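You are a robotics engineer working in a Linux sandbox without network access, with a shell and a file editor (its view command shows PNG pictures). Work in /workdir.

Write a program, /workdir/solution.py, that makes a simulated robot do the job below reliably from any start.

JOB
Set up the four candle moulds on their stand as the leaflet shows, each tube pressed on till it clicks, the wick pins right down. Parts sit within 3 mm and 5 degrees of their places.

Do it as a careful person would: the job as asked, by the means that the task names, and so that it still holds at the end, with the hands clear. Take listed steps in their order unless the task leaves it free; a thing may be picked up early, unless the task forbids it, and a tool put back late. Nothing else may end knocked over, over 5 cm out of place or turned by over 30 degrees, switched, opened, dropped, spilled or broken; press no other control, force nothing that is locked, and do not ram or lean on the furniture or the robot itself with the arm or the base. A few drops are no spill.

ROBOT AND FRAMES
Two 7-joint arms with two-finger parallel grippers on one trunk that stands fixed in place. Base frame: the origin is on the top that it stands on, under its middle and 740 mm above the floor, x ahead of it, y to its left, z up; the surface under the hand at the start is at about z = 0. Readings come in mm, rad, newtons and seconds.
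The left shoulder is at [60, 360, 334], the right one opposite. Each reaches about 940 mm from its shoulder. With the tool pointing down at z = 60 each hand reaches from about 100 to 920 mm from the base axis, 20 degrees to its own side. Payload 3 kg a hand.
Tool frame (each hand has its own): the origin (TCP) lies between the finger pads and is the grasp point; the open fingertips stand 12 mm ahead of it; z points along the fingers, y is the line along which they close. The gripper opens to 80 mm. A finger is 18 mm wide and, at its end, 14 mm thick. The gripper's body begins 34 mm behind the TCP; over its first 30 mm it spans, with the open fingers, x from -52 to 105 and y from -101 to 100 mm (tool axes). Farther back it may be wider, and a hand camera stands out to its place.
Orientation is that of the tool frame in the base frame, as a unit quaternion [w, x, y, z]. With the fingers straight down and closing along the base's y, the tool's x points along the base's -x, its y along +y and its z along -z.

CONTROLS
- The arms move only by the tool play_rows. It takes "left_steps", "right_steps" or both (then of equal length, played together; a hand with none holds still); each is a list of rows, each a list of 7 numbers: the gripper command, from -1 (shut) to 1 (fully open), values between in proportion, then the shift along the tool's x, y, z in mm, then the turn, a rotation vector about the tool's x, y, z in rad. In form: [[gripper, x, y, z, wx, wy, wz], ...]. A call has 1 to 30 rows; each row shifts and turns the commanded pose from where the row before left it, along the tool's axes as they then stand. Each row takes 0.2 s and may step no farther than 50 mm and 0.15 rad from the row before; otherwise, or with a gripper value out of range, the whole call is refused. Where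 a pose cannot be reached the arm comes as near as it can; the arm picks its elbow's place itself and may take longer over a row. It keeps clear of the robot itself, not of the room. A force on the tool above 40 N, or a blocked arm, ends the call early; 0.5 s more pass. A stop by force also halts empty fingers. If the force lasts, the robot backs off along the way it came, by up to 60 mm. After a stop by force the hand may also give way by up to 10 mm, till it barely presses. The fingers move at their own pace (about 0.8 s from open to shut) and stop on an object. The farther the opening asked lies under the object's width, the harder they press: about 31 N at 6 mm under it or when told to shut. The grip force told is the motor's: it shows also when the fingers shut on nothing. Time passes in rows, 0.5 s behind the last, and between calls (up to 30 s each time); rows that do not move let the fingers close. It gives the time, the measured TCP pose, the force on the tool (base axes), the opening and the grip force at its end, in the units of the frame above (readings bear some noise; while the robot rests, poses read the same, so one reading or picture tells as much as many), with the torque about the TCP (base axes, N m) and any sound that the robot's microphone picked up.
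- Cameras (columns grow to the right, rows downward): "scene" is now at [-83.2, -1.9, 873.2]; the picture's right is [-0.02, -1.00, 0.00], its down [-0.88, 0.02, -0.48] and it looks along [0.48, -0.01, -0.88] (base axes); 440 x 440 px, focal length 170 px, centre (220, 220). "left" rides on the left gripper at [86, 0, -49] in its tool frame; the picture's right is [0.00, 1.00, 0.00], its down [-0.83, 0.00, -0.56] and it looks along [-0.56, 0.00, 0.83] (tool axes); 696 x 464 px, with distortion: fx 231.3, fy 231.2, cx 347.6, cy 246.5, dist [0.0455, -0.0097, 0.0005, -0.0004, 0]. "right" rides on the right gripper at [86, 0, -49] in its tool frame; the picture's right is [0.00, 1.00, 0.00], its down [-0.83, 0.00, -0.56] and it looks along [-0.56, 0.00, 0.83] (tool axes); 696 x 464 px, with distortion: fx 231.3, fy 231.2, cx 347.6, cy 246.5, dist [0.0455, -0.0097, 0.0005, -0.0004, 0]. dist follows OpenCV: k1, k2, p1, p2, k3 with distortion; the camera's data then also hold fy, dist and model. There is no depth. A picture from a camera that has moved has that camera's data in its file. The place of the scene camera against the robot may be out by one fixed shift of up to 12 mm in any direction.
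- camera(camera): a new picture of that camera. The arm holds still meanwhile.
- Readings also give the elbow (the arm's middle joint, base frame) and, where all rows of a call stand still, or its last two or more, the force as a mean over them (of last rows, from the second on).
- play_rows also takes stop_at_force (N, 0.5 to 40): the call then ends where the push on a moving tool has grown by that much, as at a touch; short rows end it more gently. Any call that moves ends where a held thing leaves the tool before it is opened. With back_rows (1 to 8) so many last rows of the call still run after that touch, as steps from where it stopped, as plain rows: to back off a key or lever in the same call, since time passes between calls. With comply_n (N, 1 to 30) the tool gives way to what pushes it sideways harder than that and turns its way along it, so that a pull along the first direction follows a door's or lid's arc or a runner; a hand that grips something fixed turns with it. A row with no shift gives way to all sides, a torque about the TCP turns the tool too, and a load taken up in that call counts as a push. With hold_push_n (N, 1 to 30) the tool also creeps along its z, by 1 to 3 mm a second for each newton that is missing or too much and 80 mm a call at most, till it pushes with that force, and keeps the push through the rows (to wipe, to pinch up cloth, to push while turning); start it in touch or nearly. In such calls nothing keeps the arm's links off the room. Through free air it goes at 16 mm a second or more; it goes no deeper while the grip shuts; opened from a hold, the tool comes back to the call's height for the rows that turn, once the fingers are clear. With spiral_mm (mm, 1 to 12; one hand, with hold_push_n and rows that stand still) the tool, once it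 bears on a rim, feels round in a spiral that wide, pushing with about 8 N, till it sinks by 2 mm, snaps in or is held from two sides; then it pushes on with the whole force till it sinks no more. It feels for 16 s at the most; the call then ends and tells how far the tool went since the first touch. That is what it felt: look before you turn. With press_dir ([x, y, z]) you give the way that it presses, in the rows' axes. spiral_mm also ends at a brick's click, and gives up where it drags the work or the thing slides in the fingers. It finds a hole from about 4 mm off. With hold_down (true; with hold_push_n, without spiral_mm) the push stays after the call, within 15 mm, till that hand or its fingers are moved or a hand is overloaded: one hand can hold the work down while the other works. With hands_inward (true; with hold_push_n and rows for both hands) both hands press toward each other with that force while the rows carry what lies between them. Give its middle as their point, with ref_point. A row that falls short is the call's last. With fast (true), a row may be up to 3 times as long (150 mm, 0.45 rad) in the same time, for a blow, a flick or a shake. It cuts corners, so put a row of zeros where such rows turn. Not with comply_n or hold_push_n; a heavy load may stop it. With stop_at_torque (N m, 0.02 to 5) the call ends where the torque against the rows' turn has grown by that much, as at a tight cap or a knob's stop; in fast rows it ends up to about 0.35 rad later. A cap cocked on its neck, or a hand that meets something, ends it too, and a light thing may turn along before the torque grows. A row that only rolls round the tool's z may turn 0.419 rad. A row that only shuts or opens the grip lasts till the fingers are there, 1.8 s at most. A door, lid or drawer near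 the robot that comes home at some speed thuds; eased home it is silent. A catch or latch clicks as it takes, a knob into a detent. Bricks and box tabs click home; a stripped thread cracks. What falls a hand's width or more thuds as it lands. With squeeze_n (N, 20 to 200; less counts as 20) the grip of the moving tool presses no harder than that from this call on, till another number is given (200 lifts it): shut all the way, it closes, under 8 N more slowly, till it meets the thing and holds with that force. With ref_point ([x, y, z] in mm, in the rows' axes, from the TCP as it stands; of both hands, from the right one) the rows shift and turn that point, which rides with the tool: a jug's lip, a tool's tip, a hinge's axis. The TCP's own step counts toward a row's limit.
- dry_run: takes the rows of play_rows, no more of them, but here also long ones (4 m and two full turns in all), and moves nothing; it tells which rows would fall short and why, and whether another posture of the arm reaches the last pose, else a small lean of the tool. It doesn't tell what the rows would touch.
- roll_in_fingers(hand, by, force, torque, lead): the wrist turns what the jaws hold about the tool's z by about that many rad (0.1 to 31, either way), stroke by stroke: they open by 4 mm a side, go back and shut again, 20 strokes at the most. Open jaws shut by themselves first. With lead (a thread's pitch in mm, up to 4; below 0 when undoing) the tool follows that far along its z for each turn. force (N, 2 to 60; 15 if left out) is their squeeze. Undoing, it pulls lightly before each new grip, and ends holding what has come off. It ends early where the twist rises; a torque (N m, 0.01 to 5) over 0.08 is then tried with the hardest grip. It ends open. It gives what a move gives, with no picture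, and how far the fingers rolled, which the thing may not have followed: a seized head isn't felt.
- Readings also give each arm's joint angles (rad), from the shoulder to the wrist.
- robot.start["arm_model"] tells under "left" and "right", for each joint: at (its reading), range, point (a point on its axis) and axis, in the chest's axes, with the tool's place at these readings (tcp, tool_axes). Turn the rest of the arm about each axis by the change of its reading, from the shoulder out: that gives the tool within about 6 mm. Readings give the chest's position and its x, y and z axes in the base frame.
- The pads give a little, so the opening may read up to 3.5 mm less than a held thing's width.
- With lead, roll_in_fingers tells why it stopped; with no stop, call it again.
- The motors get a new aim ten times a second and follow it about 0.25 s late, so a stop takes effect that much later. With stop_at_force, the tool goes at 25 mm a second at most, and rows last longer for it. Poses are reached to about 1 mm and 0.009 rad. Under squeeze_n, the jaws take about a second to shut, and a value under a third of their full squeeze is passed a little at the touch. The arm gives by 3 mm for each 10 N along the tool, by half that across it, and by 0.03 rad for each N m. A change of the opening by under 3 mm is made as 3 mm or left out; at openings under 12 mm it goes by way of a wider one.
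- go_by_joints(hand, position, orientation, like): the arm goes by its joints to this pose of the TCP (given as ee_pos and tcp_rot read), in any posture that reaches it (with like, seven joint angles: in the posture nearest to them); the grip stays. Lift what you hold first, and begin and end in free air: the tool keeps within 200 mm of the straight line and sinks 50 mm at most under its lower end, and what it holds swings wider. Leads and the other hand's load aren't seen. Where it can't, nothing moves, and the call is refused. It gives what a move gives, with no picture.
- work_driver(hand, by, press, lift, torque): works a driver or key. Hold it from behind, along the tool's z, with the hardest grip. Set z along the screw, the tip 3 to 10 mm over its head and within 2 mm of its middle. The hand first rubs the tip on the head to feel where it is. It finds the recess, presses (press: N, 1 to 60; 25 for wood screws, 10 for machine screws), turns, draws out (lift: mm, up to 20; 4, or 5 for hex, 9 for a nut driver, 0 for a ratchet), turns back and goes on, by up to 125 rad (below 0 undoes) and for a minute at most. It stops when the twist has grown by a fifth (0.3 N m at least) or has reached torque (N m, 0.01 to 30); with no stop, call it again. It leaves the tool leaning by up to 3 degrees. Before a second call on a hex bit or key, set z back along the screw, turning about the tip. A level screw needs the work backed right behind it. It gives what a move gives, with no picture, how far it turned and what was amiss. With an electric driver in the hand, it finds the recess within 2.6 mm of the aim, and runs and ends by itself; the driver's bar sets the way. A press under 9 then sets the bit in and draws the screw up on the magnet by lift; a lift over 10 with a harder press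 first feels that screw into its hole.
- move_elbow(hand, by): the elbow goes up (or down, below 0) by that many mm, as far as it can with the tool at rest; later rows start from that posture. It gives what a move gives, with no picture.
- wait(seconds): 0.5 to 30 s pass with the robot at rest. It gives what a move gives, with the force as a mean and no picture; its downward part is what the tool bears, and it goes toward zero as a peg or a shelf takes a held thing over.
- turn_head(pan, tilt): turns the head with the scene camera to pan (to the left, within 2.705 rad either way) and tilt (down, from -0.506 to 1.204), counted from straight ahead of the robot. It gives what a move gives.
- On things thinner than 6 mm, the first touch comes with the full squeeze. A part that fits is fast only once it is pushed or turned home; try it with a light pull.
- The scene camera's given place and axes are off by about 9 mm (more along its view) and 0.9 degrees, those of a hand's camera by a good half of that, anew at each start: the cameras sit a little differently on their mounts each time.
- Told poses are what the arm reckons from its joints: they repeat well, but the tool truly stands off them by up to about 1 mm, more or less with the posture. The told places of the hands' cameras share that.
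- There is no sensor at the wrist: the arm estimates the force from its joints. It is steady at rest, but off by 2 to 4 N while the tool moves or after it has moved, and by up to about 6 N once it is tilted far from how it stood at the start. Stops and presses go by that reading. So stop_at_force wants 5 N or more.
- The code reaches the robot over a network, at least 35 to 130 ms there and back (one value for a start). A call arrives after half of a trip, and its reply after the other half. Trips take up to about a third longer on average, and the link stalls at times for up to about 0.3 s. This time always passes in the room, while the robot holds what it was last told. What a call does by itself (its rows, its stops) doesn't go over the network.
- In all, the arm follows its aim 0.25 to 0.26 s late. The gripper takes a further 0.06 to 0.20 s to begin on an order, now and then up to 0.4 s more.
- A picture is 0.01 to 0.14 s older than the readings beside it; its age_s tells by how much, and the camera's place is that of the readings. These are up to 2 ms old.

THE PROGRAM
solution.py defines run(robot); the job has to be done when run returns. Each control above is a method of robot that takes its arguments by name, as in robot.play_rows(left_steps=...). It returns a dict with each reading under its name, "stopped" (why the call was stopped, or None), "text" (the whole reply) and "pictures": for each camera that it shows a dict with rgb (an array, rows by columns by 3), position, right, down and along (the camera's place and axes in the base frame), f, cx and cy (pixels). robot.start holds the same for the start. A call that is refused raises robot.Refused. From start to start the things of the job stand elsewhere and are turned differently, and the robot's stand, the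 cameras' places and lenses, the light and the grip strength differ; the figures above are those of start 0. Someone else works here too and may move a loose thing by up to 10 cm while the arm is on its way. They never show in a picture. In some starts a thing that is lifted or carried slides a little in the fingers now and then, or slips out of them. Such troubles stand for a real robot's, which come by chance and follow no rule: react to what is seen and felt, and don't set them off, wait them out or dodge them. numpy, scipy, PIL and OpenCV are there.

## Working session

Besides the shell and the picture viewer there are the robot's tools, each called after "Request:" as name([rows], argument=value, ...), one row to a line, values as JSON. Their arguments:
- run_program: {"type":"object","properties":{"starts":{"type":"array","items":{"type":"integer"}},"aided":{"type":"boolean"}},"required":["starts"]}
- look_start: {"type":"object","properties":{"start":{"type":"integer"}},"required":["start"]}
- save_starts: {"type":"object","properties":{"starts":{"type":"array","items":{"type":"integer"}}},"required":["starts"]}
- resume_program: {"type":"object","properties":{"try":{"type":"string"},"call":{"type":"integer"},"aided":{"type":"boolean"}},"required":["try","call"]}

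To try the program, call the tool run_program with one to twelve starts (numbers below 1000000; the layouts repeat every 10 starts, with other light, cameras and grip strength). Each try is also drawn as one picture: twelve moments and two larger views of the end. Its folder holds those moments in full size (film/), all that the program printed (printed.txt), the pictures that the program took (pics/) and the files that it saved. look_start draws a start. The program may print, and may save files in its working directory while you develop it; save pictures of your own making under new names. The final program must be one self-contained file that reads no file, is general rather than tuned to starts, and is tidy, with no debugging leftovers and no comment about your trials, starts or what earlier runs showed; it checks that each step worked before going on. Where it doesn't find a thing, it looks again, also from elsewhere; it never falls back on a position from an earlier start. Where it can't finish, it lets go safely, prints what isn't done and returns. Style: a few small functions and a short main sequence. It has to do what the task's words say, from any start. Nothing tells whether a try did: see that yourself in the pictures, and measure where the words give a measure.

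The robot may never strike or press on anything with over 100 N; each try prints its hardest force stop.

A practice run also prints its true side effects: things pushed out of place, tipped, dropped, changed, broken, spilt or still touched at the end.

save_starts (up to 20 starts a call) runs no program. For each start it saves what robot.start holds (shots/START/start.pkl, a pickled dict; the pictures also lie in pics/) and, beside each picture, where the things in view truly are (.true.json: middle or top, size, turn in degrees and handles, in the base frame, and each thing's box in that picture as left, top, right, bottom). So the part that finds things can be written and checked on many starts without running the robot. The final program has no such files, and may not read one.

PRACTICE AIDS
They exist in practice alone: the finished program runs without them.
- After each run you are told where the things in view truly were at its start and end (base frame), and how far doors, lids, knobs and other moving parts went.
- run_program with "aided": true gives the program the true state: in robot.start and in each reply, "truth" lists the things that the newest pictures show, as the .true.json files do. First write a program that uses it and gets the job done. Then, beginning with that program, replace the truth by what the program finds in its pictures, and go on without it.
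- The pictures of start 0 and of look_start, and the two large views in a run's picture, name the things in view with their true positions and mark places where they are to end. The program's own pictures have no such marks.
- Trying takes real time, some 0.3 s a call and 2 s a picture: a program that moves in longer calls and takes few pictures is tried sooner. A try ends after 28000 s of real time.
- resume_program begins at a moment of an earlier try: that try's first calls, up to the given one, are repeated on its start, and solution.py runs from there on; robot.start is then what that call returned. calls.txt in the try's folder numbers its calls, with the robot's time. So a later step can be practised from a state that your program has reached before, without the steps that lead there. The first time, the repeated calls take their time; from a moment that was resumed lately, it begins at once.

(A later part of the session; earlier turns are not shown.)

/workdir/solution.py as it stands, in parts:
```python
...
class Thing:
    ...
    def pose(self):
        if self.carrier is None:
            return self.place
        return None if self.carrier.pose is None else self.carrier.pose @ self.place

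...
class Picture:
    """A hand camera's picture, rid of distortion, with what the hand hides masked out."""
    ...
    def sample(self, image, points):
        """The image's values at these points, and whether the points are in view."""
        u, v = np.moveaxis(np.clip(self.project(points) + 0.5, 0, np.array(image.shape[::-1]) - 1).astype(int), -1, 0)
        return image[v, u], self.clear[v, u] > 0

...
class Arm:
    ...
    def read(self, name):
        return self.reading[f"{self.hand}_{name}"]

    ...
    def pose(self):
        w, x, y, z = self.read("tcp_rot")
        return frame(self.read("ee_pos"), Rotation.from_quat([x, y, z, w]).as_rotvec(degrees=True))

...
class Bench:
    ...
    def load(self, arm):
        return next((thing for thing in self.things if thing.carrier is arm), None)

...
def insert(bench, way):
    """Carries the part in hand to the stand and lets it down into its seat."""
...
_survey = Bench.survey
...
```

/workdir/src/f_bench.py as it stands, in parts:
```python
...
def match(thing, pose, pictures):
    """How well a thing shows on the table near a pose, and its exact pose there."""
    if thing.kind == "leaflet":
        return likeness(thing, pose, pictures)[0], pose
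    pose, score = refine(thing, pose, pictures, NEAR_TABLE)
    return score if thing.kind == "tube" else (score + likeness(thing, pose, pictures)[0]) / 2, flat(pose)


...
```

```bash
cd /workdir; cat dev/trace.py; cat dev/sum.py; cat dev/ed.py; cat mk.sh; ls runs; ls runs/017* | head -40
```

```text
# ---- development tracer
import re, pickle, sys, functools, traceback, time
np.set_printoptions(precision=1, suppress=True, linewidth=200)
LOG = open('log.txt', 'w'); T = dict(t=0, depth=0, n=0, truth=None, calls=0, bench=None)
def log(*a): print(f"{T['t']:6.1f} #{T['calls']:<4d}" + ' ' * T['depth'], *a, file=LOG, flush=True)
def brief(x):
    if isinstance(x, Thing): return x.name
    if isinstance(x, Arm): return x.hand
    if isinstance(x, Way):
        G = x.grasp; g = between(downward(), level(yaw=-yaw_of(G.tool)) @ G.tool)
        return f'<{G.part.name} {G.arm.hand} cost {x.cost:.0f} lean {-g[4]:.0f} shift {G.tool[0,3]:.0f} askew {yaw_of(G.tool):.0f} {brief(x.start @ G.tool)} -> {brief(x.goal @ G.tool)}{" ASIDE" * x.aside}>'
    if isinstance(x, np.ndarray) and x.shape == (4, 4): return f'{x[:3, 3]}@{yaw_of(x):.1f}'
    if isinstance(x, (float, np.floating)): return f'{x:.2f}'
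    if isinstance(x, (tuple, list)): return '(' + ', '.join(brief(v) for v in x[:6]) + ')'
    if isinstance(x, (Bench, Picture)): return ''
    return str(x)[:60]
def traced(f, args=True, skip=False):
    @functools.wraps(f)
    def g(*a, **k):
        if not skip: log(f.__name__, *(map(brief, a) if args else ()))
        T['depth'] += 1
        try: r = f(*a, **k)
        except Exception as e:
            T['depth'] -= 1
            if not getattr(e, 'told', 0): log('RAISED in', f.__name__, repr(e)); e.told = 1
            raise
        T['depth'] -= 1
        if r is not None: log(f.__name__, *(map(brief, a) if skip and args else ()), '=>', brief(r))
        return r
    return g
ELB = open('elbow.txt', 'w')
class Spy:
    def __init__(self, robot): self.robot, self.start, self.Refused = robot, robot.start, robot.Refused
    def __getattr__(self, name):
        def call(*a, **k):
            r = getattr(self.robot, name)(*a, **k); T['calls'] += 1; T['t'] = r.get('time_s', T['t'])
            if name == 'camera': T['shot'] = r['pictures'][k['camera']]; T['truth'] = r.get('truth')
            if 'left_elbow' in r:
                h = k.get('hand') or ('left' if 'left_steps' in k else 'right'); T['ey'] = max(T.get('ey', 0), r['left_elbow'][1], -r['right_elbow'][1])
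                print(T['calls'], name, h, r[h + '_ee_pos'], r[h + '_elbow'], r[h + '_joint angles'], file=ELB, flush=True)
            odd = [l for l in r['text'].split('\n') if l and not l.startswith(('left', 'right', 'chest', 'head', 'time', 'stops so'))]
            if name == 'dry_run':
                if 'fall short' in r['text']: T.setdefault('dry', []).append(r['text'][0] + re.search(r'row (\d+)', r['text'])[1] + ('O' if 'other arm' in r['text'] else 'B' if "s body" in r['text'] else 'R'))
            elif name != 'camera' and (odd or T.get('loud')):
                h = 'left' if 'left_steps' in k else 'right'
                log('~', r[h + '_ee_pos'], r[h + '_force'], r[h + '_width'], *[o.split('(the readings')[0].split('; the commanded')[0].replace('the force on the tool changed by as much as was asked', 'touch') for o in odd])
            return r
        return call
_snap = Arm.snap
def snap(self):
    p = _snap(self); d = dict(T['shot']); b = T['bench']
    d.update(truth=T['truth'], cam=self.hand, tool=self.pose, width=self.read('width'), mount=self.mount, poses={t.name: t.pose for t in b.things}, carriers={t.name: brief(t.carrier) for t in b.things})
    tag = sys._getframe(1).f_code.co_name; pickle.dump(d, open(f"p{T['n']:03d}_{self.hand}_{tag}.pkl", 'wb')); T['n'] += 1
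    return p
Arm.snap = snap
FITS = open('fits.pkl', 'wb')
def spy_fit(f0):
    def g(x, pose, pictures, *a, **k):
        r = f0(x, pose, pictures, *a, **k); f = sys._getframe(1); who = f.f_code.co_name
        if who not in ('match', 'calibrate', '<genexpr>', 'refine', 'weigh_up') or (who == 'match' and sys._getframe(2).f_code.co_name == 'locate'):
            th = x if isinstance(x, Thing) else (T['bench'].bar if who == 'seat_of' else None) or f.f_locals.get('stand') or f.f_locals.get('thing') or f.f_locals.get('part'); name = th.name.replace('stand', 'candle mould stand') if th else ''
            tr = [(t['centre'], t['yaw'], t['tilt'], t['foot_top_z'][0]) for t in T['truth'] or [] if t['name'] == name or (name.endswith('pin') and t['name'] == 'wick pin' and length(np.array(t['centre'][:2]) - r[0][:2, 3]) < 15)]
            log(f"fit{T['n'] - 1}", who, th and th.name, between(pose, r[0]), f'agree {r[1]:.2f}', brief(r[0]), *tr)
            pickle.dump((T['n'] - 1, name, getattr(x, 'edges', x), r[0]), FITS); FITS.flush()
        return r
    return g
fit, refine = spy_fit(fit), spy_fit(refine)
_weigh = weigh_up
def weigh_up(part, picture):
    q = part.pose; _weigh(part, picture); r = part.pose
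    tr = [(t['centre'][:2], t['foot_top_z'][0], t['yaw'], t['tilt']) for t in T['truth'] or [] if t['name'] == part.name or (part.kind == 'pin' and t['name'] == 'wick pin' and length(np.array(t['centre'][:2]) - r[:2, 3]) < 20)]
    log(f"fit{T['n'] - 1} weigh", between(q, r), brief(r), *tr); pickle.dump((T['n'] - 1, part.name, part.edges, r), FITS); FITS.flush()
_go = Arm.go
def go(self, goal, **k):
    try: _go(self, goal, **k)
    except NotDone: log('GO FAILED', self.hand, brief(goal), between(goal, self.pose), self.read('joint angles'), self.read('force'), [l for l in self.reading['text'].split('\n') if 'reach' in l]); raise
    if sys._getframe(1).f_code.co_name == 'settle': T.setdefault('miss', []).append(between(goal, self.pose))
Arm.go = go
_init = Bench.__init__
def init(self, robot): _init(self, robot); T['bench'] = self
Bench.__init__ = init
_put = Thing.put
def put(self, pose, carrier=None):
    if sys._getframe(1).f_code.co_name == 'update' and self.pose is not None: log('MOVED', self.name, brief(self.pose), '->', brief(pose))
    _put(self, pose, carrier)
Thing.put = put
_press = press
def press(*a):
    T['loud'] = 0
    try: return _press(*a)
    finally: T['loud'] = 0
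for name in ('carry_out', 'recover'): globals()[name] = traced(globals()[name])
for name in ('lower', 'seated', 'press'): globals()[name] = traced(globals()[name], False, True)
Arm.grip = traced(Arm.grip, skip=True)
Bench.survey = traced(Bench.survey)
_carry = carry_out
def carry_out(bench, way):
    if T.get('dry'): log('DRY', len(T['dry']), dict(Counter(T.pop('dry'))))
    st = dict(things={t.name: (None if t.place is None else t.place.tolist(), getattr(t.carrier, 'name', None)) for t in bench.things}, arms=[(a.mount.tolist(), a.opening) for a in bench.arms], calls=T['calls'])
    open(f"state_{T['calls']}.py", 'w').write('STATE = ' + repr(st) + '\n')
    return _carry(bench, way)
_survey = Bench.survey
def survey(self):
    st = globals().pop('STATE', None)
    if st is None: return _survey(self)
    by = {t.name: t for t in self.things}; T['calls'] = st['calls']
    for k, (place, c) in st['things'].items(): by[k].place, by[k].carrier = None if place is None else np.array(place), by.get(c)
    for a, (m, o) in zip(self.arms, st['arms']): a.mount, a.opening = np.array(m), o
Bench.survey = survey
_run = run
def run(robot):
    try: _run(Spy(robot))
    except Exception: log(traceback.format_exc()); print(traceback.format_exc()[-600:])
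    log('END', time.process_time(), 'elbow y', T.get('ey'))
import glob, re, sys, pickle, numpy as np
for d in sorted(sum((glob.glob(f'/workdir/runs/{g}') for g in sys.argv[1:]), [])):
    L = open(d + '/log.txt').read().split('\n'); cur = ''; ev = []
    for l in L:
        m = re.search(r'carry_out +<(\w\w\w)\S* (?:mould.s )?(\w)\w+ (\w).*?( ASIDE)?>', l)
        if m: cur = m[1] + m[2]; ev.append(' ' + cur + m[3].upper() + ('>' if m[4] else ''))
        elif 'since the first touch' in l: ev.append('@')
        elif 'seated => False' in l: ev.append('!S')
        elif 'press => False' in l: ev.append('!P')
        elif 'MOVED' in l: ev.append('m')
        elif 'RAISED' in l: ev.append('#')
        elif (m := re.search(r'lower => (\d\d+)', l)) and 'p' == cur[-1]: ev.append('!' + m[1])
    ag = [float(m[1]) for l in L if (m := re.search(r'(?:locate_stand|seated|match|seat_of) .*agree (\S+)', l))]
    last = {}; pins = {}
    for f in sorted(glob.glob(d + '/p*.pkl')):
        p = pickle.load(open(f, 'rb'))
        for t in p['truth'] or []:
            if t['name'] == 'wick pin':
                for k in [k for k in pins if np.hypot(k[0] - t['centre'][0], k[1] - t['centre'][1]) < 20]: del pins[k]
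                pins[tuple(t['centre'][:2])] = t['foot_top_z'][0]
            else: last[t['name']] = t
    msg = ''
    if last:
        s = last['candle mould stand']; c = complex(*s['centre'][:2]); r = np.exp(1j * np.radians(s['yaw'])); worst = 0
        for sh, x in (('round', -108), ('square', -36), ('hexagonal', 36), ('oval', 108)):
            for k, z in (('foot', 11), ('tube', 27)):
                t = last[f'{sh} {k}']; worst = max(worst, abs(complex(*t['centre'][:2]) - c - r * x))
                if t['foot_top_z'][0] != z or t['tilt'] > 1: msg += f" {sh} {k} z{t['foot_top_z'][0]} t{t['tilt']}"
            zs = [z for k, z in pins.items() if abs(complex(*k) - c - r * x) < 4]
            if zs != [13]: msg += f' {sh} pin {zs}'
        if last['wick bar']['foot_top_z'][0] != 122: msg += ' bar'
        msg = f'worst {worst:.1f}' + msg
    e = L[-2].split()
    print(d.split('/')[-1][4:], ''.join(ev), '|', f'minag {min(ag, default=0):.2f}', msg, 'cpu', e[3][:4] if len(e) > 3 else e, 'elb', e[-1])
def sub(f, a, b, n=1):
    f = '/workdir/' + f; s = open(f).read(); assert a in s, (f, a); open(f, 'w').write(s.replace(a, b, n))
def between_(f, a, b, new):
    f = '/workdir/' + f; s = open(f).read(); i = s.index(a); j = s.index(b, i + 1) if b else len(s); open(f, 'w').write(s[:i] + new + s[j:])
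#!/bin/sh
# mk.sh [extra files]: builds solution.py
cd /workdir; cat src/*.py "$@" > solution.py; python -m py_compile solution.py; wc -l solution.py
002_start1
003_start0
004_start0
005_start0
006_start0
007_start0
007_start1
007_start11
007_start16
007_start2
007_start3
007_start4
007_start5
007_start6
007_start7
007_start8
007_start9
008_start0
009_start1
009_start9
010_start1
011_start1
011_start2
011_start9
012_start9
013_start1
013_start2
013_start4
014_start1
014_start2
014_start4
015_start1
015_start2
015_start4
015_start7
016_start1
016_start2
016_start4
016_start7
017_start0
017_start2
017_start3
017_start5
017_start6
017_start7
017_start8
017_start9
runs/017_start0:
calls.txt
elbow.txt
film
film.png
fits.pkl
log.txt
p000_left_survey.pkl
p001_left_survey.pkl
p002_left_survey.pkl
p003_left_survey.pkl
p004_left_survey.pkl
p005_right_survey.pkl
p006_right_survey.pkl
p007_right_survey.pkl
p008_right_survey.pkl
p009_right_survey.pkl
p010_left_take.pkl
p011_left_take.pkl
p012_left_aim.pkl
p013_left_aim.pkl
p014_left_carry_out.pkl
p015_right_take.pkl
p016_right_take.pkl
p017_right_aim.pkl
p018_right_aim.pkl
p019_right_carry_out.pkl
p020_left_take.pkl
p021_left_take.pkl
p022_left_aim.pkl
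p023_left_aim.pkl
p024_left_carry_out.pkl
p025_left_take.pkl
p026_left_take.pkl
p027_left_aim.pkl
p028_left_aim.pkl
p029_left_carry_out.pkl
p030_right_take.pkl
p031_right_take.pkl
p032_right_set_down.pkl
```

```bash
cd /workdir; grep -v -e DRY runs/017_start5/log.txt | grep -n -e RAISED -e 'GO FAILED' -e carry_out -e '~' | cut -c1-260 | head -50; cat runs/017_start5/printed.txt | head -20; ls runs/017_start5/film
```

```text
2:  87.8 #68   carry_out  <round foot right cost 30 lean -10 shift 0 askew -0 [311.8 287.3  20.4]@-139.5 -> [273.5 146.6  31.4]@-139.0>
11: 132.1 #89     ~ [273.7, 148.4, 31.9] [-0.6, -1.4, -0.5] 48.9 stopped in row 5 (right hand): touch
17: 134.2 #105  carry_out  <square foot right cost 51 lean 10 shift 0 askew -0 [223.  286.9  20.4]@107.5 -> [267.8  74.5  30.9]@85.9>
26: 163.0 #123    ~ [267.8, 74.9, 32.0] [-0.7, -1.4, 1.1] 43.4 stopped in row 5 (right hand): touch
32: 173.4 #133  carry_out  <hexagonal foot left cost 28 lean -20 shift 0 askew -0 [314.9 396.6  21.4]@-14.0 -> [263.2   3.4  31.9]@-94.0>
41: 200.0 #153    ~ [263.0, 4.3, 32.4] [-1.5, 1.3, 0.7] 45.2 stopped in row 5 (left hand): touch
47: 202.5 #158  carry_out  <oval foot left cost 99 lean -45 shift 0 askew -0 [215.1 405.9  21.8]@61.6 -> [520.  280.   21.8]@-0.0 ASIDE>
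52: 227.8 #175   ~ [513.5, 285.9, 186.4] [-2.1, 0.1, 0.5] 39.0 the left wrist leant on something, up to 127 N hardest press of base, trunk or arm so far: 97 N stopped in row 5 (left hand): the force on the tool passed its limit at 40 N 
53: 227.8 #175   GO FAILED left [520.  280.  183.9]@-0.0 [ 6.4  5.9  2.8  0.6  0.4 -0.9] [0.154, 0.414, -0.038, 1.892, 0.105, 1.625, 0.093] [-2.1, 0.1, 0.5] []
54: 229.5 #176   ~ [409.7, -489.4, 401.5] [1.1, -2.7, 0.7] 58.5 the left wrist leant on something, up to 15 N hardest press of base, trunk or arm so far: 97 N
55: 230.4 #177   ~ [513.5, 286.0, 186.4] [-2.2, 0.3, 0.6] 39.0 the left wrist leant on something, up to 6 N hardest press of base, trunk or arm so far: 97 N
56: 232.9 #178   ~ [364.2, 402.0, 184.7] [-3.5, 1.0, 0.8] 39.0 the left wrist leant on something, up to 6 N hardest press of base, trunk or arm so far: 97 N
57: 234.4 #179   ~ [214.5, 405.3, 184.3] [-1.2, 0.8, 0.4] 39.0 hardest press of base, trunk or arm so far: 97 N
59: 237.1 #181   ~ [213.8, 405.7, 36.5] [-2.6, 0.8, 2.7] 39.0 hardest press of base, trunk or arm so far: 97 N
60: 238.9 #182    ~ [214.2, 405.2, 21.1] [-2.9, 0.3, 1.1] 39.0 hardest press of base, trunk or arm so far: 97 N stopped in row 5 (left hand): touch
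62: 240.0 #183    ~ [214.2, 405.2, 21.1] [-3.2, 0.6, 0.0] 53.8 hardest press of base, trunk or arm so far: 97 N
64: 241.0 #184   ~ [214.3, 405.2, 71.1] [-2.5, 1.4, 2.0] 53.8 hardest press of base, trunk or arm so far: 97 N
65: 241.0 #184  RAISED in carry_out NotDone('the left hand did not get where it should')
67: 242.0 #185    ~ [214.5, 405.4, 71.6] [-2.8, 1.1, 1.6] 64.0 hardest press of base, trunk or arm so far: 97 N
69: 243.2 #186    ~ [409.9, -489.4, 401.2] [-1.0, -2.1, 0.1] 68.4 hardest press of base, trunk or arm so far: 97 N
72: 244.1 #187    ~ [214.8, 405.1, 91.8] [-1.8, 0.3, 0.8] 64.0 hardest press of base, trunk or arm so far: 97 N
73: 245.8 #188    ~ [279.7, 480.2, 231.5] [-1.5, -0.3, -1.0] 64.0 hardest press of base, trunk or arm so far: 97 N
74: 247.8 #189    ~ [410.2, 490.0, 399.5] [-2.1, 1.9, -1.0] 64.0 hardest press of base, trunk or arm so far: 97 N
75: 248.7 #190    ~ [409.8, 490.1, 399.3] [-2.2, 1.7, -1.0] 64.0 hardest press of base, trunk or arm so far: 97 N
76: 250.3 #191    ~ [461.3, 347.2, 379.2] [-1.5, -0.4, 0.2] 64.0 hardest press of base, trunk or arm so far: 97 N
77: 251.7 #192    ~ [454.0, 185.8, 360.1] [-1.9, 1.9, -0.6] 64.0 hardest press of base, trunk or arm so far: 97 N
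78: 253.3 #193    ~ [380.0, 31.0, 340.5] [-0.9, 1.1, 0.1] 64.0 hardest press of base, trunk or arm so far: 97 N
79: 254.3 #195    ~ [379.9, 31.0, 340.4] [-0.5, 1.6, 0.3] 64.0 hardest press of base, trunk or arm so far: 97 N
80: 256.6 #196    ~ [250.0, 40.4, 340.1] [-1.1, 1.1, -1.8] 64.0 hardest press of base, trunk or arm so far: 97 N
81: 257.6 #198    ~ [250.0, 40.2, 340.2] [-1.4, 0.9, -2.3] 64.0 hardest press of base, trunk or arm so far: 97 N
82: 258.8 #199    ~ [409.9, -489.3, 401.3] [-0.8, -1.4, 0.2] 68.4 hardest press of base, trunk or arm so far: 97 N
83: 261.1 #200    ~ [284.9, 36.1, 340.1] [-2.1, -0.7, 1.1] 64.0 hardest press of base, trunk or arm so far: 97 N
84: 263.4 #201    ~ [321.4, 36.9, 340.1] [-1.2, 1.3, -0.6] 64.0 hardest press of base, trunk or arm so far: 97 N
85: 265.6 #202    ~ [360.5, 41.0, 340.1] [-2.8, 1.8, -2.4] 64.0 hardest press of base, trunk or arm so far: 97 N
86: 266.7 #204    ~ [360.5, 41.0, 340.1] [-2.7, 1.9, -2.3] 64.0 hardest press of base, trunk or arm so far: 97 N
87: 268.6 #205    ~ [310.0, 39.8, 219.8] [-2.4, -0.1, -0.3] 64.0 hardest press of base, trunk or arm so far: 97 N
88: 269.7 #207    ~ [310.1, 39.8, 220.3] [-2.0, 0.1, -0.3] 64.0 hardest press of base, trunk or arm so far: 97 N
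89: 272.0 #208    ~ [300.1, 19.0, 220.0] [-0.9, 0.3, 0.6] 64.0 hardest press of base, trunk or arm so far: 97 N
90: 274.2 #209    ~ [290.2, 0.4, 220.2] [-0.3, -0.2, 0.5] 64.0 hardest press of base, trunk or arm so far: 97 N
91: 275.3 #211    ~ [290.2, 0.3, 220.5] [-0.4, -0.2, 0.6] 64.0 hardest press of base, trunk or arm so far: 97 N
92: 276.8 #212    ~ [385.5, 106.9, 265.6] [-0.6, 0.4, -1.8] 64.0 hardest press of base, trunk or arm so far: 97 N
93: 278.3 #213    ~ [438.8, 232.5, 310.9] [-3.3, 0.4, -0.6] 64.0 hardest press of base, trunk or arm so far: 97 N
94: 279.9 #214    ~ [447.0, 365.7, 355.5] [-2.4, 1.1, -0.4] 64.0 hardest press of base, trunk or arm so far: 97 N
95: 281.0 #215    ~ [409.9, -489.3, 401.4] [-1.6, -1.9, 0.5] 68.4 hardest press of base, trunk or arm so far: 97 N
96: 282.5 #216    ~ [410.1, 490.0, 400.0] [-1.4, 1.4, -1.3] 64.0 hardest press of base, trunk or arm so far: 97 N
97: 283.3 #217    ~ [409.9, -489.3, 401.3] [-1.0, -1.6, 0.2] 68.4 hardest press of base, trunk or arm so far: 97 N
98: 285.5 #218    ~ [460.8, -348.9, 381.2] [0.0, -2.2, -1.1] 68.4 hardest press of base, trunk or arm so far: 97 N
99: 287.0 #219    ~ [453.3, -185.5, 360.7] [-0.3, -1.7, -0.8] 68.4 hardest press of base, trunk or arm so far: 97 N
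100: 288.4 #220    ~ [378.4, -30.2, 339.9] [-0.1, -3.2, -0.1] 68.4 hardest press of base, trunk or arm so far: 97 N
101: 289.6 #222    ~ [379.0, -30.8, 340.5] [0.9, -1.8, -1.1] 68.4 hardest press of base, trunk or arm so far: 97 N
Looking again: the left hand did not get where it should.
Looking again: the left hand did not get where it should.
00_0s.png
01_38s.png
02_73s.png
03_122s.png
04_173s.png
05_239s.png
06_296s.png
07_408s.png
08_561s.png
09_692s.png
10_810s.png
11_943s.png
```

View /workdir/runs/017_start5/film.png

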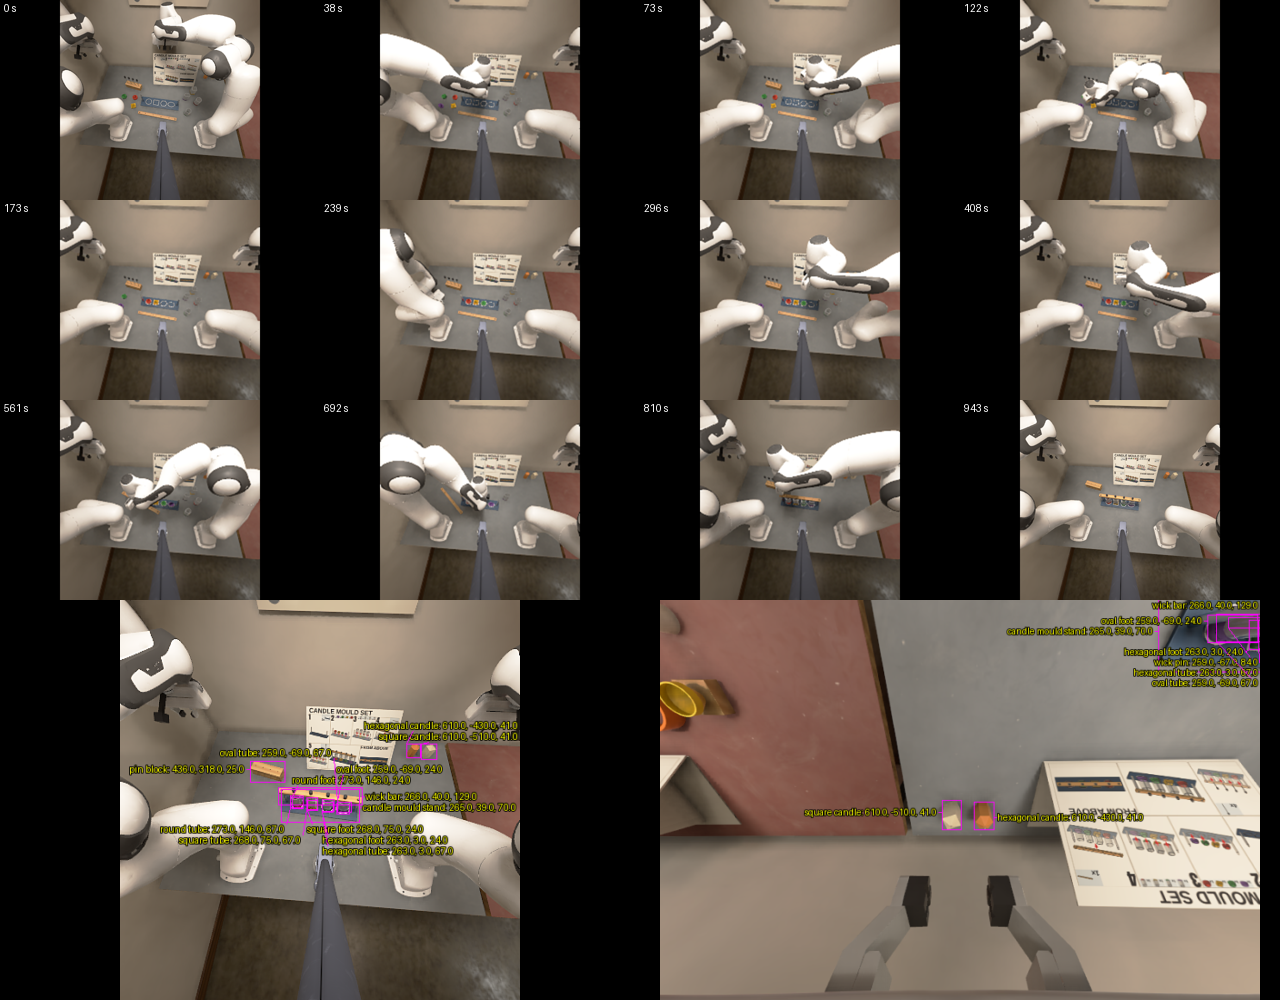

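```bash
cd /workdir; cat > dev/top.py <<'E'
import sys, pickle, glob, numpy as np, cv2
exec(open('/workdir/solution.py').read().split('# ---- development tracer')[0])
outs=[]
for run in sys.argv[1:]:
    G = np.mgrid[900:-200:-4, 800:-800:-4].transpose(1,2,0).astype(float); P=np.insert(G,2,0,axis=2)
    acc=np.zeros(G.shape[:2]+(3,)); cnt=np.zeros(G.shape[:2])
    for f in sorted(glob.glob(f'/workdir/runs/{run}/p*_survey.pkl'))[:10]:
        if int(f.split('/')[-1][1:4])%5 not in (0,1): continue
        d=pickle.load(open(f,'rb')); p=Picture(d,d['mount']); rgb=cv2.cvtColor(p.lab,cv2.COLOR_Lab2RGB)
        ahead=(P-p.pose[:3,3])@p.pose[:3,2]>1
        for c in range(3):
            v,s=p.sample(rgb[...,c],P); acc[...,c]+=v*s*ahead
        cnt+=s*ahead
    im=np.uint8(255*acc/np.maximum(cnt,1)[...,None]); im=cv2.resize(im,None,fx=1.5,fy=1.5)
    for x in range(0,901,100): cv2.line(im,(0,int((900-x)/4*1.5)),(12,int((900-x)/4*1.5)),(255,255,0)); cv2.putText(im,str(x),(14,int((900-x)/4*1.5)+4),0,0.35,(255,255,0))
    for y in range(-700,701,100): cv2.putText(im,str(y//100),(int((800-y)/4*1.5)-3,im.shape[0]-12),0,0.35,(255,255,0)); cv2.line(im,(int((800-y)/4*1.5),im.shape[0]-8),(int((800-y)/4*1.5),im.shape[0]),(255,255,0))
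    cv2.line(im,(0,int(200/4*1.5)),(im.shape[1],int(200/4*1.5)),(255,0,0))
    outs.append(im)
while len(outs)%2: outs.append(outs[0]*0)
cv2.imwrite('/workdir/v/m.png',np.vstack([np.hstack(outs[i:i+2]) for i in range(0,len(outs),2)])[...,::-1])
E
python dev/top.py 017_start5 017_start0 017_start3 017_start8; grep -n "GO FAILED" runs/017_start5/log.txt | cut -c1-250; cat dev/fk.py | head -40
```

```text
54: 227.8 #175   GO FAILED left [520.  280.  183.9]@-0.0 [ 6.4  5.9  2.8  0.6  0.4 -0.9] [0.154, 0.414, -0.038, 1.892, 0.105, 1.625, 0.093] [-2.1, 0.1, 0.5] []
139: 341.7 #262   GO FAILED left [520.  280.  183.9]@-15.0 [10.8 -2.8  9.8 -0.2  0.3 -0.1] [0.197, 0.401, 0.0, 1.915, -0.049, 1.616, -0.045] [-1.5, 1.3, 0.4] []
import pickle, numpy as np
from scipy.spatial.transform import Rotation as R
np.set_printoptions(precision=0, suppress=True)
S = pickle.load(open('/workdir/shots/1/start.pkl','rb'))
def fk(hand, q):
    m = S['arm_model'][hand]; P = np.array(m['point'] + [m['tcp']], float); A = np.array(m['axis'], float)
    for i in range(7):
        r = R.from_rotvec(A[i] * (q[i] - m['at'][i])); P[i+1:] = r.apply(P[i+1:] - P[i]) + P[i]; A[i+1:] = r.apply(A[i+1:]) if i < 6 else A[i+1:]
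    return P + (0, 0, 334)
if __name__ == '__main__':
    for q in ([-1.74, 0.883, 1.998, 2.597, -0.857, 1.182, 0.709], [1.747, -1.114, -1.309, 2.512, -1.14, 1.157, 0.276], [0.267, 1.164, 1.129, 1.93, -0.719, 0.791, -1.271]):
        print(*fk('left', q)[2:])
```

View /workdir/v/m.png

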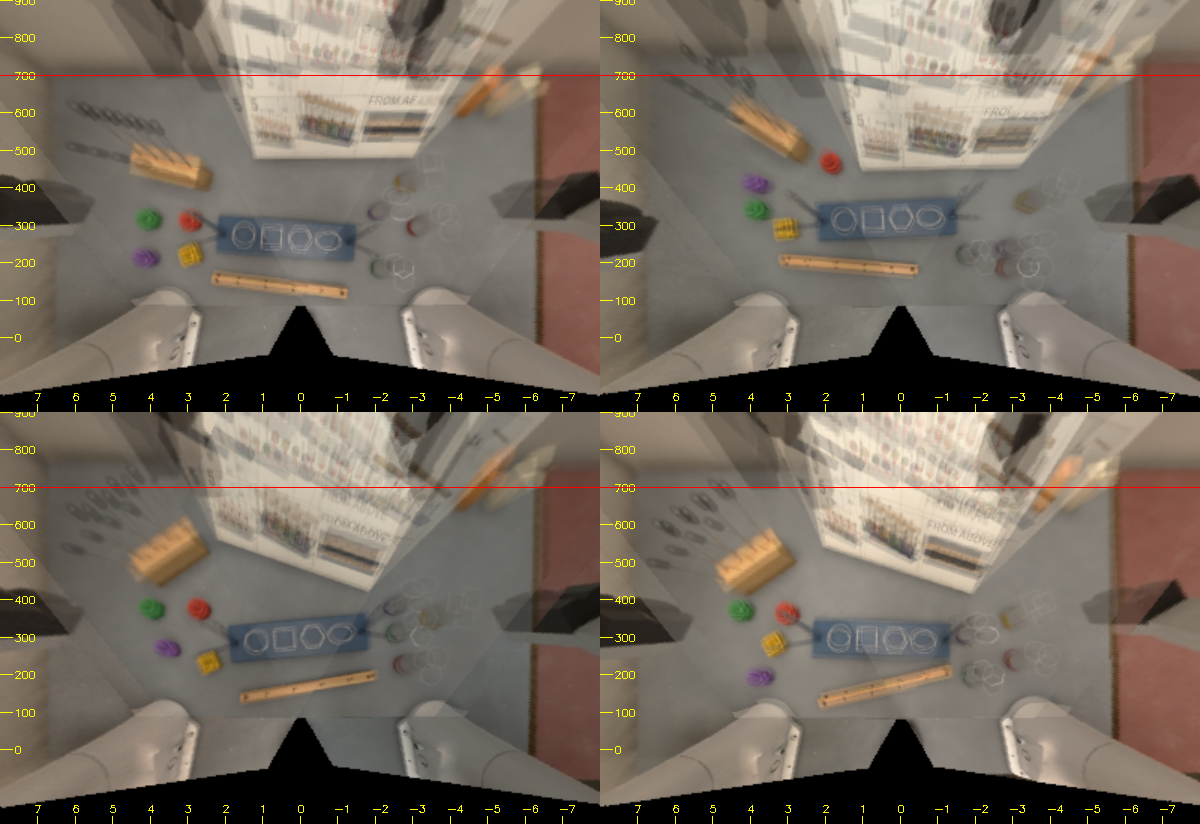

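```bash
cd /workdir; cat > dev/elb.py <<'E'
import glob, re, sys, ast, numpy as np
for d in sorted(sum((glob.glob(f'/workdir/runs/{g}') for g in sys.argv[1:]), [])):
    rows=[]
    for l in open(d+'/elbow.txt'):
        m=re.match(r'(\d+) (\w+) (\w+) (\[.*?\]) (\[.*?\]) (\[.*?\])',l)
        if m and m[3]=='left': rows.append((int(m[1]),m[2],*[ast.literal_eval(m[k]) for k in (4,5,6)]))
    i=int(np.argmax([r[3][1] for r in rows]))
    print(d.split('/')[-1], 'n move_elbow', sum(r[1]=='move_elbow' for r in rows))
    for r in rows[max(0,i-2):i+2]: print('   ',r[0],r[1][:6],np.int32(r[2]),np.int32(r[3]),np.round(r[4],1))
E
python dev/elb.py '017*'; python - <<'E'
import glob,json,re
for s in sorted(glob.glob('/workdir/shots/*'),key=lambda s:int(s.split('/')[-1])):
    T={}
    for f in glob.glob(s+'/pics/*.true.json'):
        j=json.load(open(f)); j=j['things'] if isinstance(j,dict) and 'things' in j else j
        for t in j: T[t['name']]=t
    print(s.split('/')[-1],[(k[:6],v['centre'][:2]) for k,v in T.items() if 'candle' in k and 'stand' not in k or 'leaf' in k or 'block' in k])
E
```

```text
017_start0 n move_elbow 13
    32 play_r [386 105 399] [ 24 418 653] [ 0.8 -0.5 -0.2  2.4 -0.1  1.2  0.5]
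    33 play_r [438 232 401] [  6 440 646] [ 0.7 -0.5 -0.3  2.4 -0.2  1.3  0.3]
    34 play_r [446 366 400] [-24 460 633] [ 0.6 -0.6 -0.5  2.4 -0.3  1.3  0.2]
    35 move_e [446 366 400] [-27 440 638] [ 0.5 -0.6 -0.4  2.4 -0.2  1.3  0.1]
017_start2 n move_elbow 14
    33 play_r [386 106 400] [ 24 418 653] [ 0.8 -0.5 -0.2  2.4 -0.1  1.2  0.5]
    34 play_r [438 233 401] [  7 439 646] [ 0.7 -0.5 -0.3  2.4 -0.2  1.3  0.3]
    35 play_r [446 366 401] [-23 459 634] [ 0.6 -0.6 -0.5  2.4 -0.3  1.3  0.2]
    36 move_e [446 366 401] [-27 438 639] [ 0.5 -0.6 -0.4  2.4 -0.2  1.3  0.1]
017_start3 n move_elbow 11
    32 play_r [290   0 399] [ 38 407 655] [ 1.1 -0.4 -0.   2.3 -0.   1.2  0.7]
    33 play_r [387 105 399] [ 33 429 652] [ 0.9 -0.5 -0.2  2.4 -0.1  1.2  0.5]
    34 play_r [438 233 400] [ 12 455 643] [ 0.8 -0.6 -0.4  2.4 -0.2  1.3  0.3]
    35 move_e [438 232 400] [  1 430 648] [ 0.6 -0.5 -0.3  2.4 -0.1  1.3  0.3]
017_start5 n move_elbow 13
    34 play_r [386 106 400] [ 12 402 653] [ 0.7 -0.5 -0.   2.4 -0.   1.2  0.4]
    35 play_r [439 233 400] [ -3 420 649] [ 0.6 -0.5 -0.2  2.4 -0.1  1.2  0.2]
    36 play_r [445 366 399] [-28 436 639] [ 0.4 -0.6 -0.4  2.4 -0.2  1.3  0.1]
    37 move_e [446 366 398] [-32 405 643] [ 0.3 -0.6 -0.2  2.4 -0.1  1.3  0. ]
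017_start6 n move_elbow 5
    33 play_r [386 105 400] [ 10 400 654] [ 0.7 -0.5 -0.   2.4  0.   1.2  0.4]
    34 play_r [438 233 400] [ -2 417 649] [ 0.6 -0.5 -0.2  2.4 -0.1  1.3  0.2]
    35 play_r [446 366 400] [-26 433 640] [ 0.4 -0.6 -0.4  2.4 -0.2  1.3  0.1]
    36 move_e [446 365 400] [-30 401 645] [ 0.2 -0.6 -0.2  2.4 -0.1  1.3  0. ]
017_start7 n move_elbow 10
    194 play_r [360 439  61] [132 469 633] [ 1.5 -0.2 -2.   2.9  0.3  0.3 -2.3]
    196 play_r [359 438  61] [132 469 633] [ 1.5 -0.2 -2.   2.9  0.3  0.3 -2.3]
    197 play_r [359 438  20] [164 515 602] [ 1.8 -0.4 -2.3  2.9  0.1  0.2 -2.2]
    198 play_r [359 438  21] [164 515 602] [ 1.8 -0.4 -2.3  2.9  0.1  0.2 -2.2]
017_start8 n move_elbow 48
    421 play_r [296 122 296] [103 511 620] [-1.6  0.7  2.5  2.7 -0.5  1.3 -0.4]
    423 play_r [296 123 288] [104 508 622] [-1.6  0.7  2.5  2.7 -0.5  1.2 -0.4]
    425 play_r [296 159 289] [ 89 540 605] [-1.7  0.8  2.5  2.7 -0.6  1.3 -0.4]
    426 play_r [297 158 152] [122 447 643] [-1.6  0.4  2.2  2.9 -0.7  0.8 -0.3]
017_start9 n move_elbow 7
    334 play_r [385 105 264] [ 53 382 660] [ 0.8 -0.3 -0.1  2.6 -0.   0.9  0.4]
    335 play_r [439 232 310] [ 20 419 653] [ 0.6 -0.4 -0.3  2.6 -0.2  1.   0.3]
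    336 play_r [446 365 355] [-20 443 639] [ 0.5 -0.6 -0.4  2.5 -0.3  1.2  0.1]
    337 move_e [446 365 355] [-22 413 645] [ 0.3 -0.5 -0.3  2.5 -0.2  1.1  0. ]
0 [('leafle', [552.0, -106.0]), ('pin bl', [531.0, 313.0])]
1 [('leafle', [588.0, 21.0]), ('pin bl', [473.0, 349.0])]
2 [('leafle', [584.0, -72.0]), ('pin bl', [463.0, 300.0])]
3 [('leafle', [578.0, -11.0]), ('pin bl', [495.0, 318.0])]
4 [('hexago', [660.0, -380.0]), ('square', [660.0, -460.0])]
5 [('leafle', [575.0, -87.0]), ('pin bl', [436.0, 318.0])]
6 [('leafle', [575.0, -122.0]), ('pin bl', [430.0, 330.0])]
7 [('leafle', [563.0, -93.0]), ('pin bl', [453.0, 258.0])]
8 [('leafle', [573.0, -22.0]), ('pin bl', [481.0, 360.0])]
9 [('leafle', [576.0, -138.0]), ('pin bl', [512.0, 303.0])]
```

```bash
cd /workdir; cat > dev/elb2.py <<'E'
import glob, re, sys, ast, numpy as np
for d in sorted(sum((glob.glob(f'/workdir/runs/{g}') for g in sys.argv[1:]), [])):
  for hand in ('left','right'):
    rows=[]
    for l in open(d+'/elbow.txt'):
        m=re.match(r'(\d+) (\w+) (\w+) (\[.*?\]) (\[.*?\]) (\[.*?\])',l)
        if m and m[3]==hand: rows.append((int(m[1]),m[2],*[ast.literal_eval(m[k]) for k in (4,5,6)]))
    fl=[abs(r[4][2])>1.57 for r in rows]
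    ch=[(rows[i][0],int(fl[i])) for i in range(1,len(rows)) if fl[i]!=fl[i-1]]
    print(d.split('/')[-1],hand,ch, 'max', max(abs(r[3][1]) for r in rows))
E
python dev/elb2.py '017*' '016*'; grep ' left ' runs/017_start8/elbow.txt | awk '$1>385 && $1<432' | sed 's/\.[0-9]\+, \(-\?[0-9]\{2,\}\)/, \1/g' | cut -c1-150
```

```text
016_start1 left [] max 464.0
016_start1 right [] max 498.1
016_start2 left [] max 459.9
016_start2 right [] max 432.1
016_start4 left [] max 455.1
016_start4 right [] max 464.0
016_start7 left [(197, 1), (224, 0)] max 521.2
016_start7 right [] max 463.0
017_start0 left [] max 460.1
017_start0 right [] max 449.1
017_start2 left [] max 459.0
017_start2 right [] max 434.0
017_start3 left [] max 455.2
017_start3 right [] max 458.0
017_start5 left [] max 436.0
017_start5 right [] max 454.9
017_start6 left [] max 433.0
017_start6 right [] max 446.8
017_start7 left [(194, 1), (208, 0)] max 515.0
017_start7 right [] max 428.9
017_start8 left [(216, 1)] max 540.1
017_start8 right [] max 438.1
017_start9 left [] max 443.0
017_start9 right [] max 446.9
404 play_rows left [409, 489, 400.2] [-69, 506, 595.9] [-2.578, 0.819, 2.431, 2.429, -0.506, 1.415, 0.119]
405 move_elbow left [409, 489, 400.1] [-68, 442, 622.9] [-2.847, 0.691, 2.618, 2.447, -0.339, 1.33, -0.042]
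406 play_rows left [409, 489, 400.2] [-68, 446, 621.9] [-2.827, 0.698, 2.604, 2.445, -0.349, 1.333, -0.03]
407 move_elbow left [409, 489, 400.2] [-68, 446, 621.9] [-2.829, 0.698, 2.604, 2.445, -0.349, 1.333, -0.031]
408 play_rows left [469, 407, 331.2] [24, 496, 628.9] [-2.286, 0.574, 2.29, 2.421, -0.485, 1.25, -0.185]
409 move_elbow left [469, 408, 331.1] [21, 408, 655.0] [-2.808, 0.4, 2.742, 2.442, -0.216, 1.152, -0.41]
410 play_rows left [514, 308, 263.6] [111, 387, 655.0] [-2.204, 0.162, 2.374, 2.367, -0.274, 1.033, -0.627]
412 play_rows left [513, 310, 184.8] [147, 339, 648.1] [-2.142, -0.035, 2.285, 2.442, -0.136, 0.805, -0.719]
414 play_rows left [515, 309, 185.1] [149, 337, 648.1] [-2.136, -0.042, 2.285, 2.435, -0.138, 0.808, -0.707]
415 play_rows left [515, 310, 146.1] [171, 309, 637.0] [-2.218, -0.155, 2.368, 2.457, -0.03, 0.691, -0.785]
416 play_rows left [515, 310, 145.8] [171, 309, 637.0] [-2.218, -0.157, 2.368, 2.457, -0.028, 0.689, -0.787]
417 play_rows left [516, 310, 191.2] [145, 342, 648.9] [-2.164, -0.019, 2.309, 2.435, -0.157, 0.817, -0.702]
418 play_rows left [514, 311, 290.1] [101, 402, 655.2] [-2.19, 0.216, 2.368, 2.332, -0.305, 1.112, -0.606]
419 play_rows left [417, 187, 292.5] [81, 446, 648.0] [-1.939, 0.433, 2.475, 2.503, -0.407, 1.162, -0.487]
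420 move_elbow left [417, 187, 293.4] [66, 427, 654.0] [-2.107, 0.391, 2.63, 2.506, -0.332, 1.138, -0.55]
421 play_rows left [296, 122, 296.3] [103, 511, 620.2] [-1.607, 0.688, 2.503, 2.662, -0.511, 1.264, -0.356]
423 play_rows left [296, 123, 288.8] [104, 508, 622.1] [-1.604, 0.675, 2.492, 2.67, -0.518, 1.25, -0.353]
425 play_rows left [296, 159, 289.1] [89, 540, 605.0] [-1.681, 0.782, 2.501, 2.731, -0.565, 1.302, -0.382]
426 play_rows left [297, 158, 152.6] [122, 447, 643.0] [-1.597, 0.431, 2.239, 2.88, -0.702, 0.791, -0.332]
427 play_rows left [297, 158, 152.5] [122, 447, 643.0] [-1.597, 0.429, 2.239, 2.88, -0.702, 0.791, -0.332]
428 play_rows left [297, 158, 202.6] [108, 499, 625.1] [-1.648, 0.616, 2.34, 2.848, -0.675, 1.007, -0.34]
```

```bash
cd /workdir; for f in $(grep -l "left the tool" runs/*/log.txt); do echo "== $f"; grep -B3 "left the tool" $f | grep -v RAISED | cut -c1-230 | tail -8; done; sed -n 1,5p runs/017_start0/calls.txt | cut -c1-300
```

```text
== runs/009_start9/log.txt
 115.3 #90     fit locate square foot change [-0.4  0.3  0.   0.   0.  -0. ] agree 0.74 [177.4 231.2   0. ]@114.9 ([175.0, 228.0, 13.0], -66.0, 0, 0.0)
 124.9 #99     grip right 0 => 43.50
 126.1 #100   take => True
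 127.6 #101   ~ [177.3, 231.5, 166.8] [0.8, -0.5, 2.7] 2.1 ['heard: thud', 'stopped in row 3 (right hand): the held thing left the tool; the commanded pose is now the measured one'] ['heard']
== runs/011_start9/log.txt
 363.1 #242    settle 1.2/0.1 0.8/0.1
 364.9 #243    grip left 0 => 39.00
 366.1 #244   take => True
 367.3 #245   ~ [360.5, 280.2, 129.4] [0.7, 0.2, -1.9] 0.6 stopped in row 2 (left hand): the held thing left the tool
== runs/016_start2/log.txt
 152.9 #129   fit20 match hexagonal foot [-1.6 -0.7 -3.6  0.   0.   0.6] agree 0.68 [348.  363.5  -3.6]@104.6 ([347.0, 364.0, 13.0], -76.0, 0, 0.0)
 154.5 #131   fit21 match hexagonal foot [ 1.1  0.5  0.1  0.   0.  -0.4] agree 0.80 [347.2 364.4   0.1]@104.2 ([347.0, 364.0, 13.0], -76.0, 0, 0.0)
 159.3 #134   grip left 0 => 45.40
 160.7 #135   ~ [348.5, 364.6, 40.6] [0.4, 0.2, -3.0] 15.8 stopped in row 3 (left hand): the held thing left the tool
== runs/017_start2/log.txt
 436.1 #367   fit53 match wick bar [ 0.4  0.1 -0.1  0.   0.  -0.2] agree 0.75 [154.4  41.1  -0.1]@85.8 ([154.0, 40.0, 7.0], -94.0, 0, 0.0)
 438.0 #369   fit54 match wick bar [ 0.4  0.1 -0.5  0.   0.   0. ] agree 0.91 [154.3  41.5  -0.5]@85.8 ([154.0, 40.0, 7.0], -94.0, 0, 0.0)
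 442.8 #372   grip right 0 => 25.90
 446.2 #375   ~ [156.5, 81.2, 132.9] [-1.8, 0.2, 0.5] 0.0 stopped in row 3 (right hand): the held thing left the tool
== runs/017_start9/log.txt
 360.2 #294   fit48 match oval tube [-0.1 -0.4 -0.1  0.   0.  -1.1] agree 0.90 [ 416.5 -215.2   -0.1]@100.7 ([416.0, -216.0, 40.0], -79.0, 0, 0.0)
 361.8 #296   fit49 match oval tube [ 0.2 -0.2 -0.7  0.   0.   0.3] agree 0.93 [ 416.7 -215.    -0.7]@100.9 ([416.0, -216.0, 40.0], -79.0, 0, 0.0)
 366.7 #299   grip left 0 => 53.40
 370.1 #302   ~ [393.3, -209.6, 101.1] [1.3, 1.0, -0.8] 5.1 stopped in row 5 (left hand): the held thing left the tool
1 0.8 s play_rows
2 1.6 s play_rows
3 2.8 s play_rows
4 3.9 s play_rows
5 4.7 s play_rows
```

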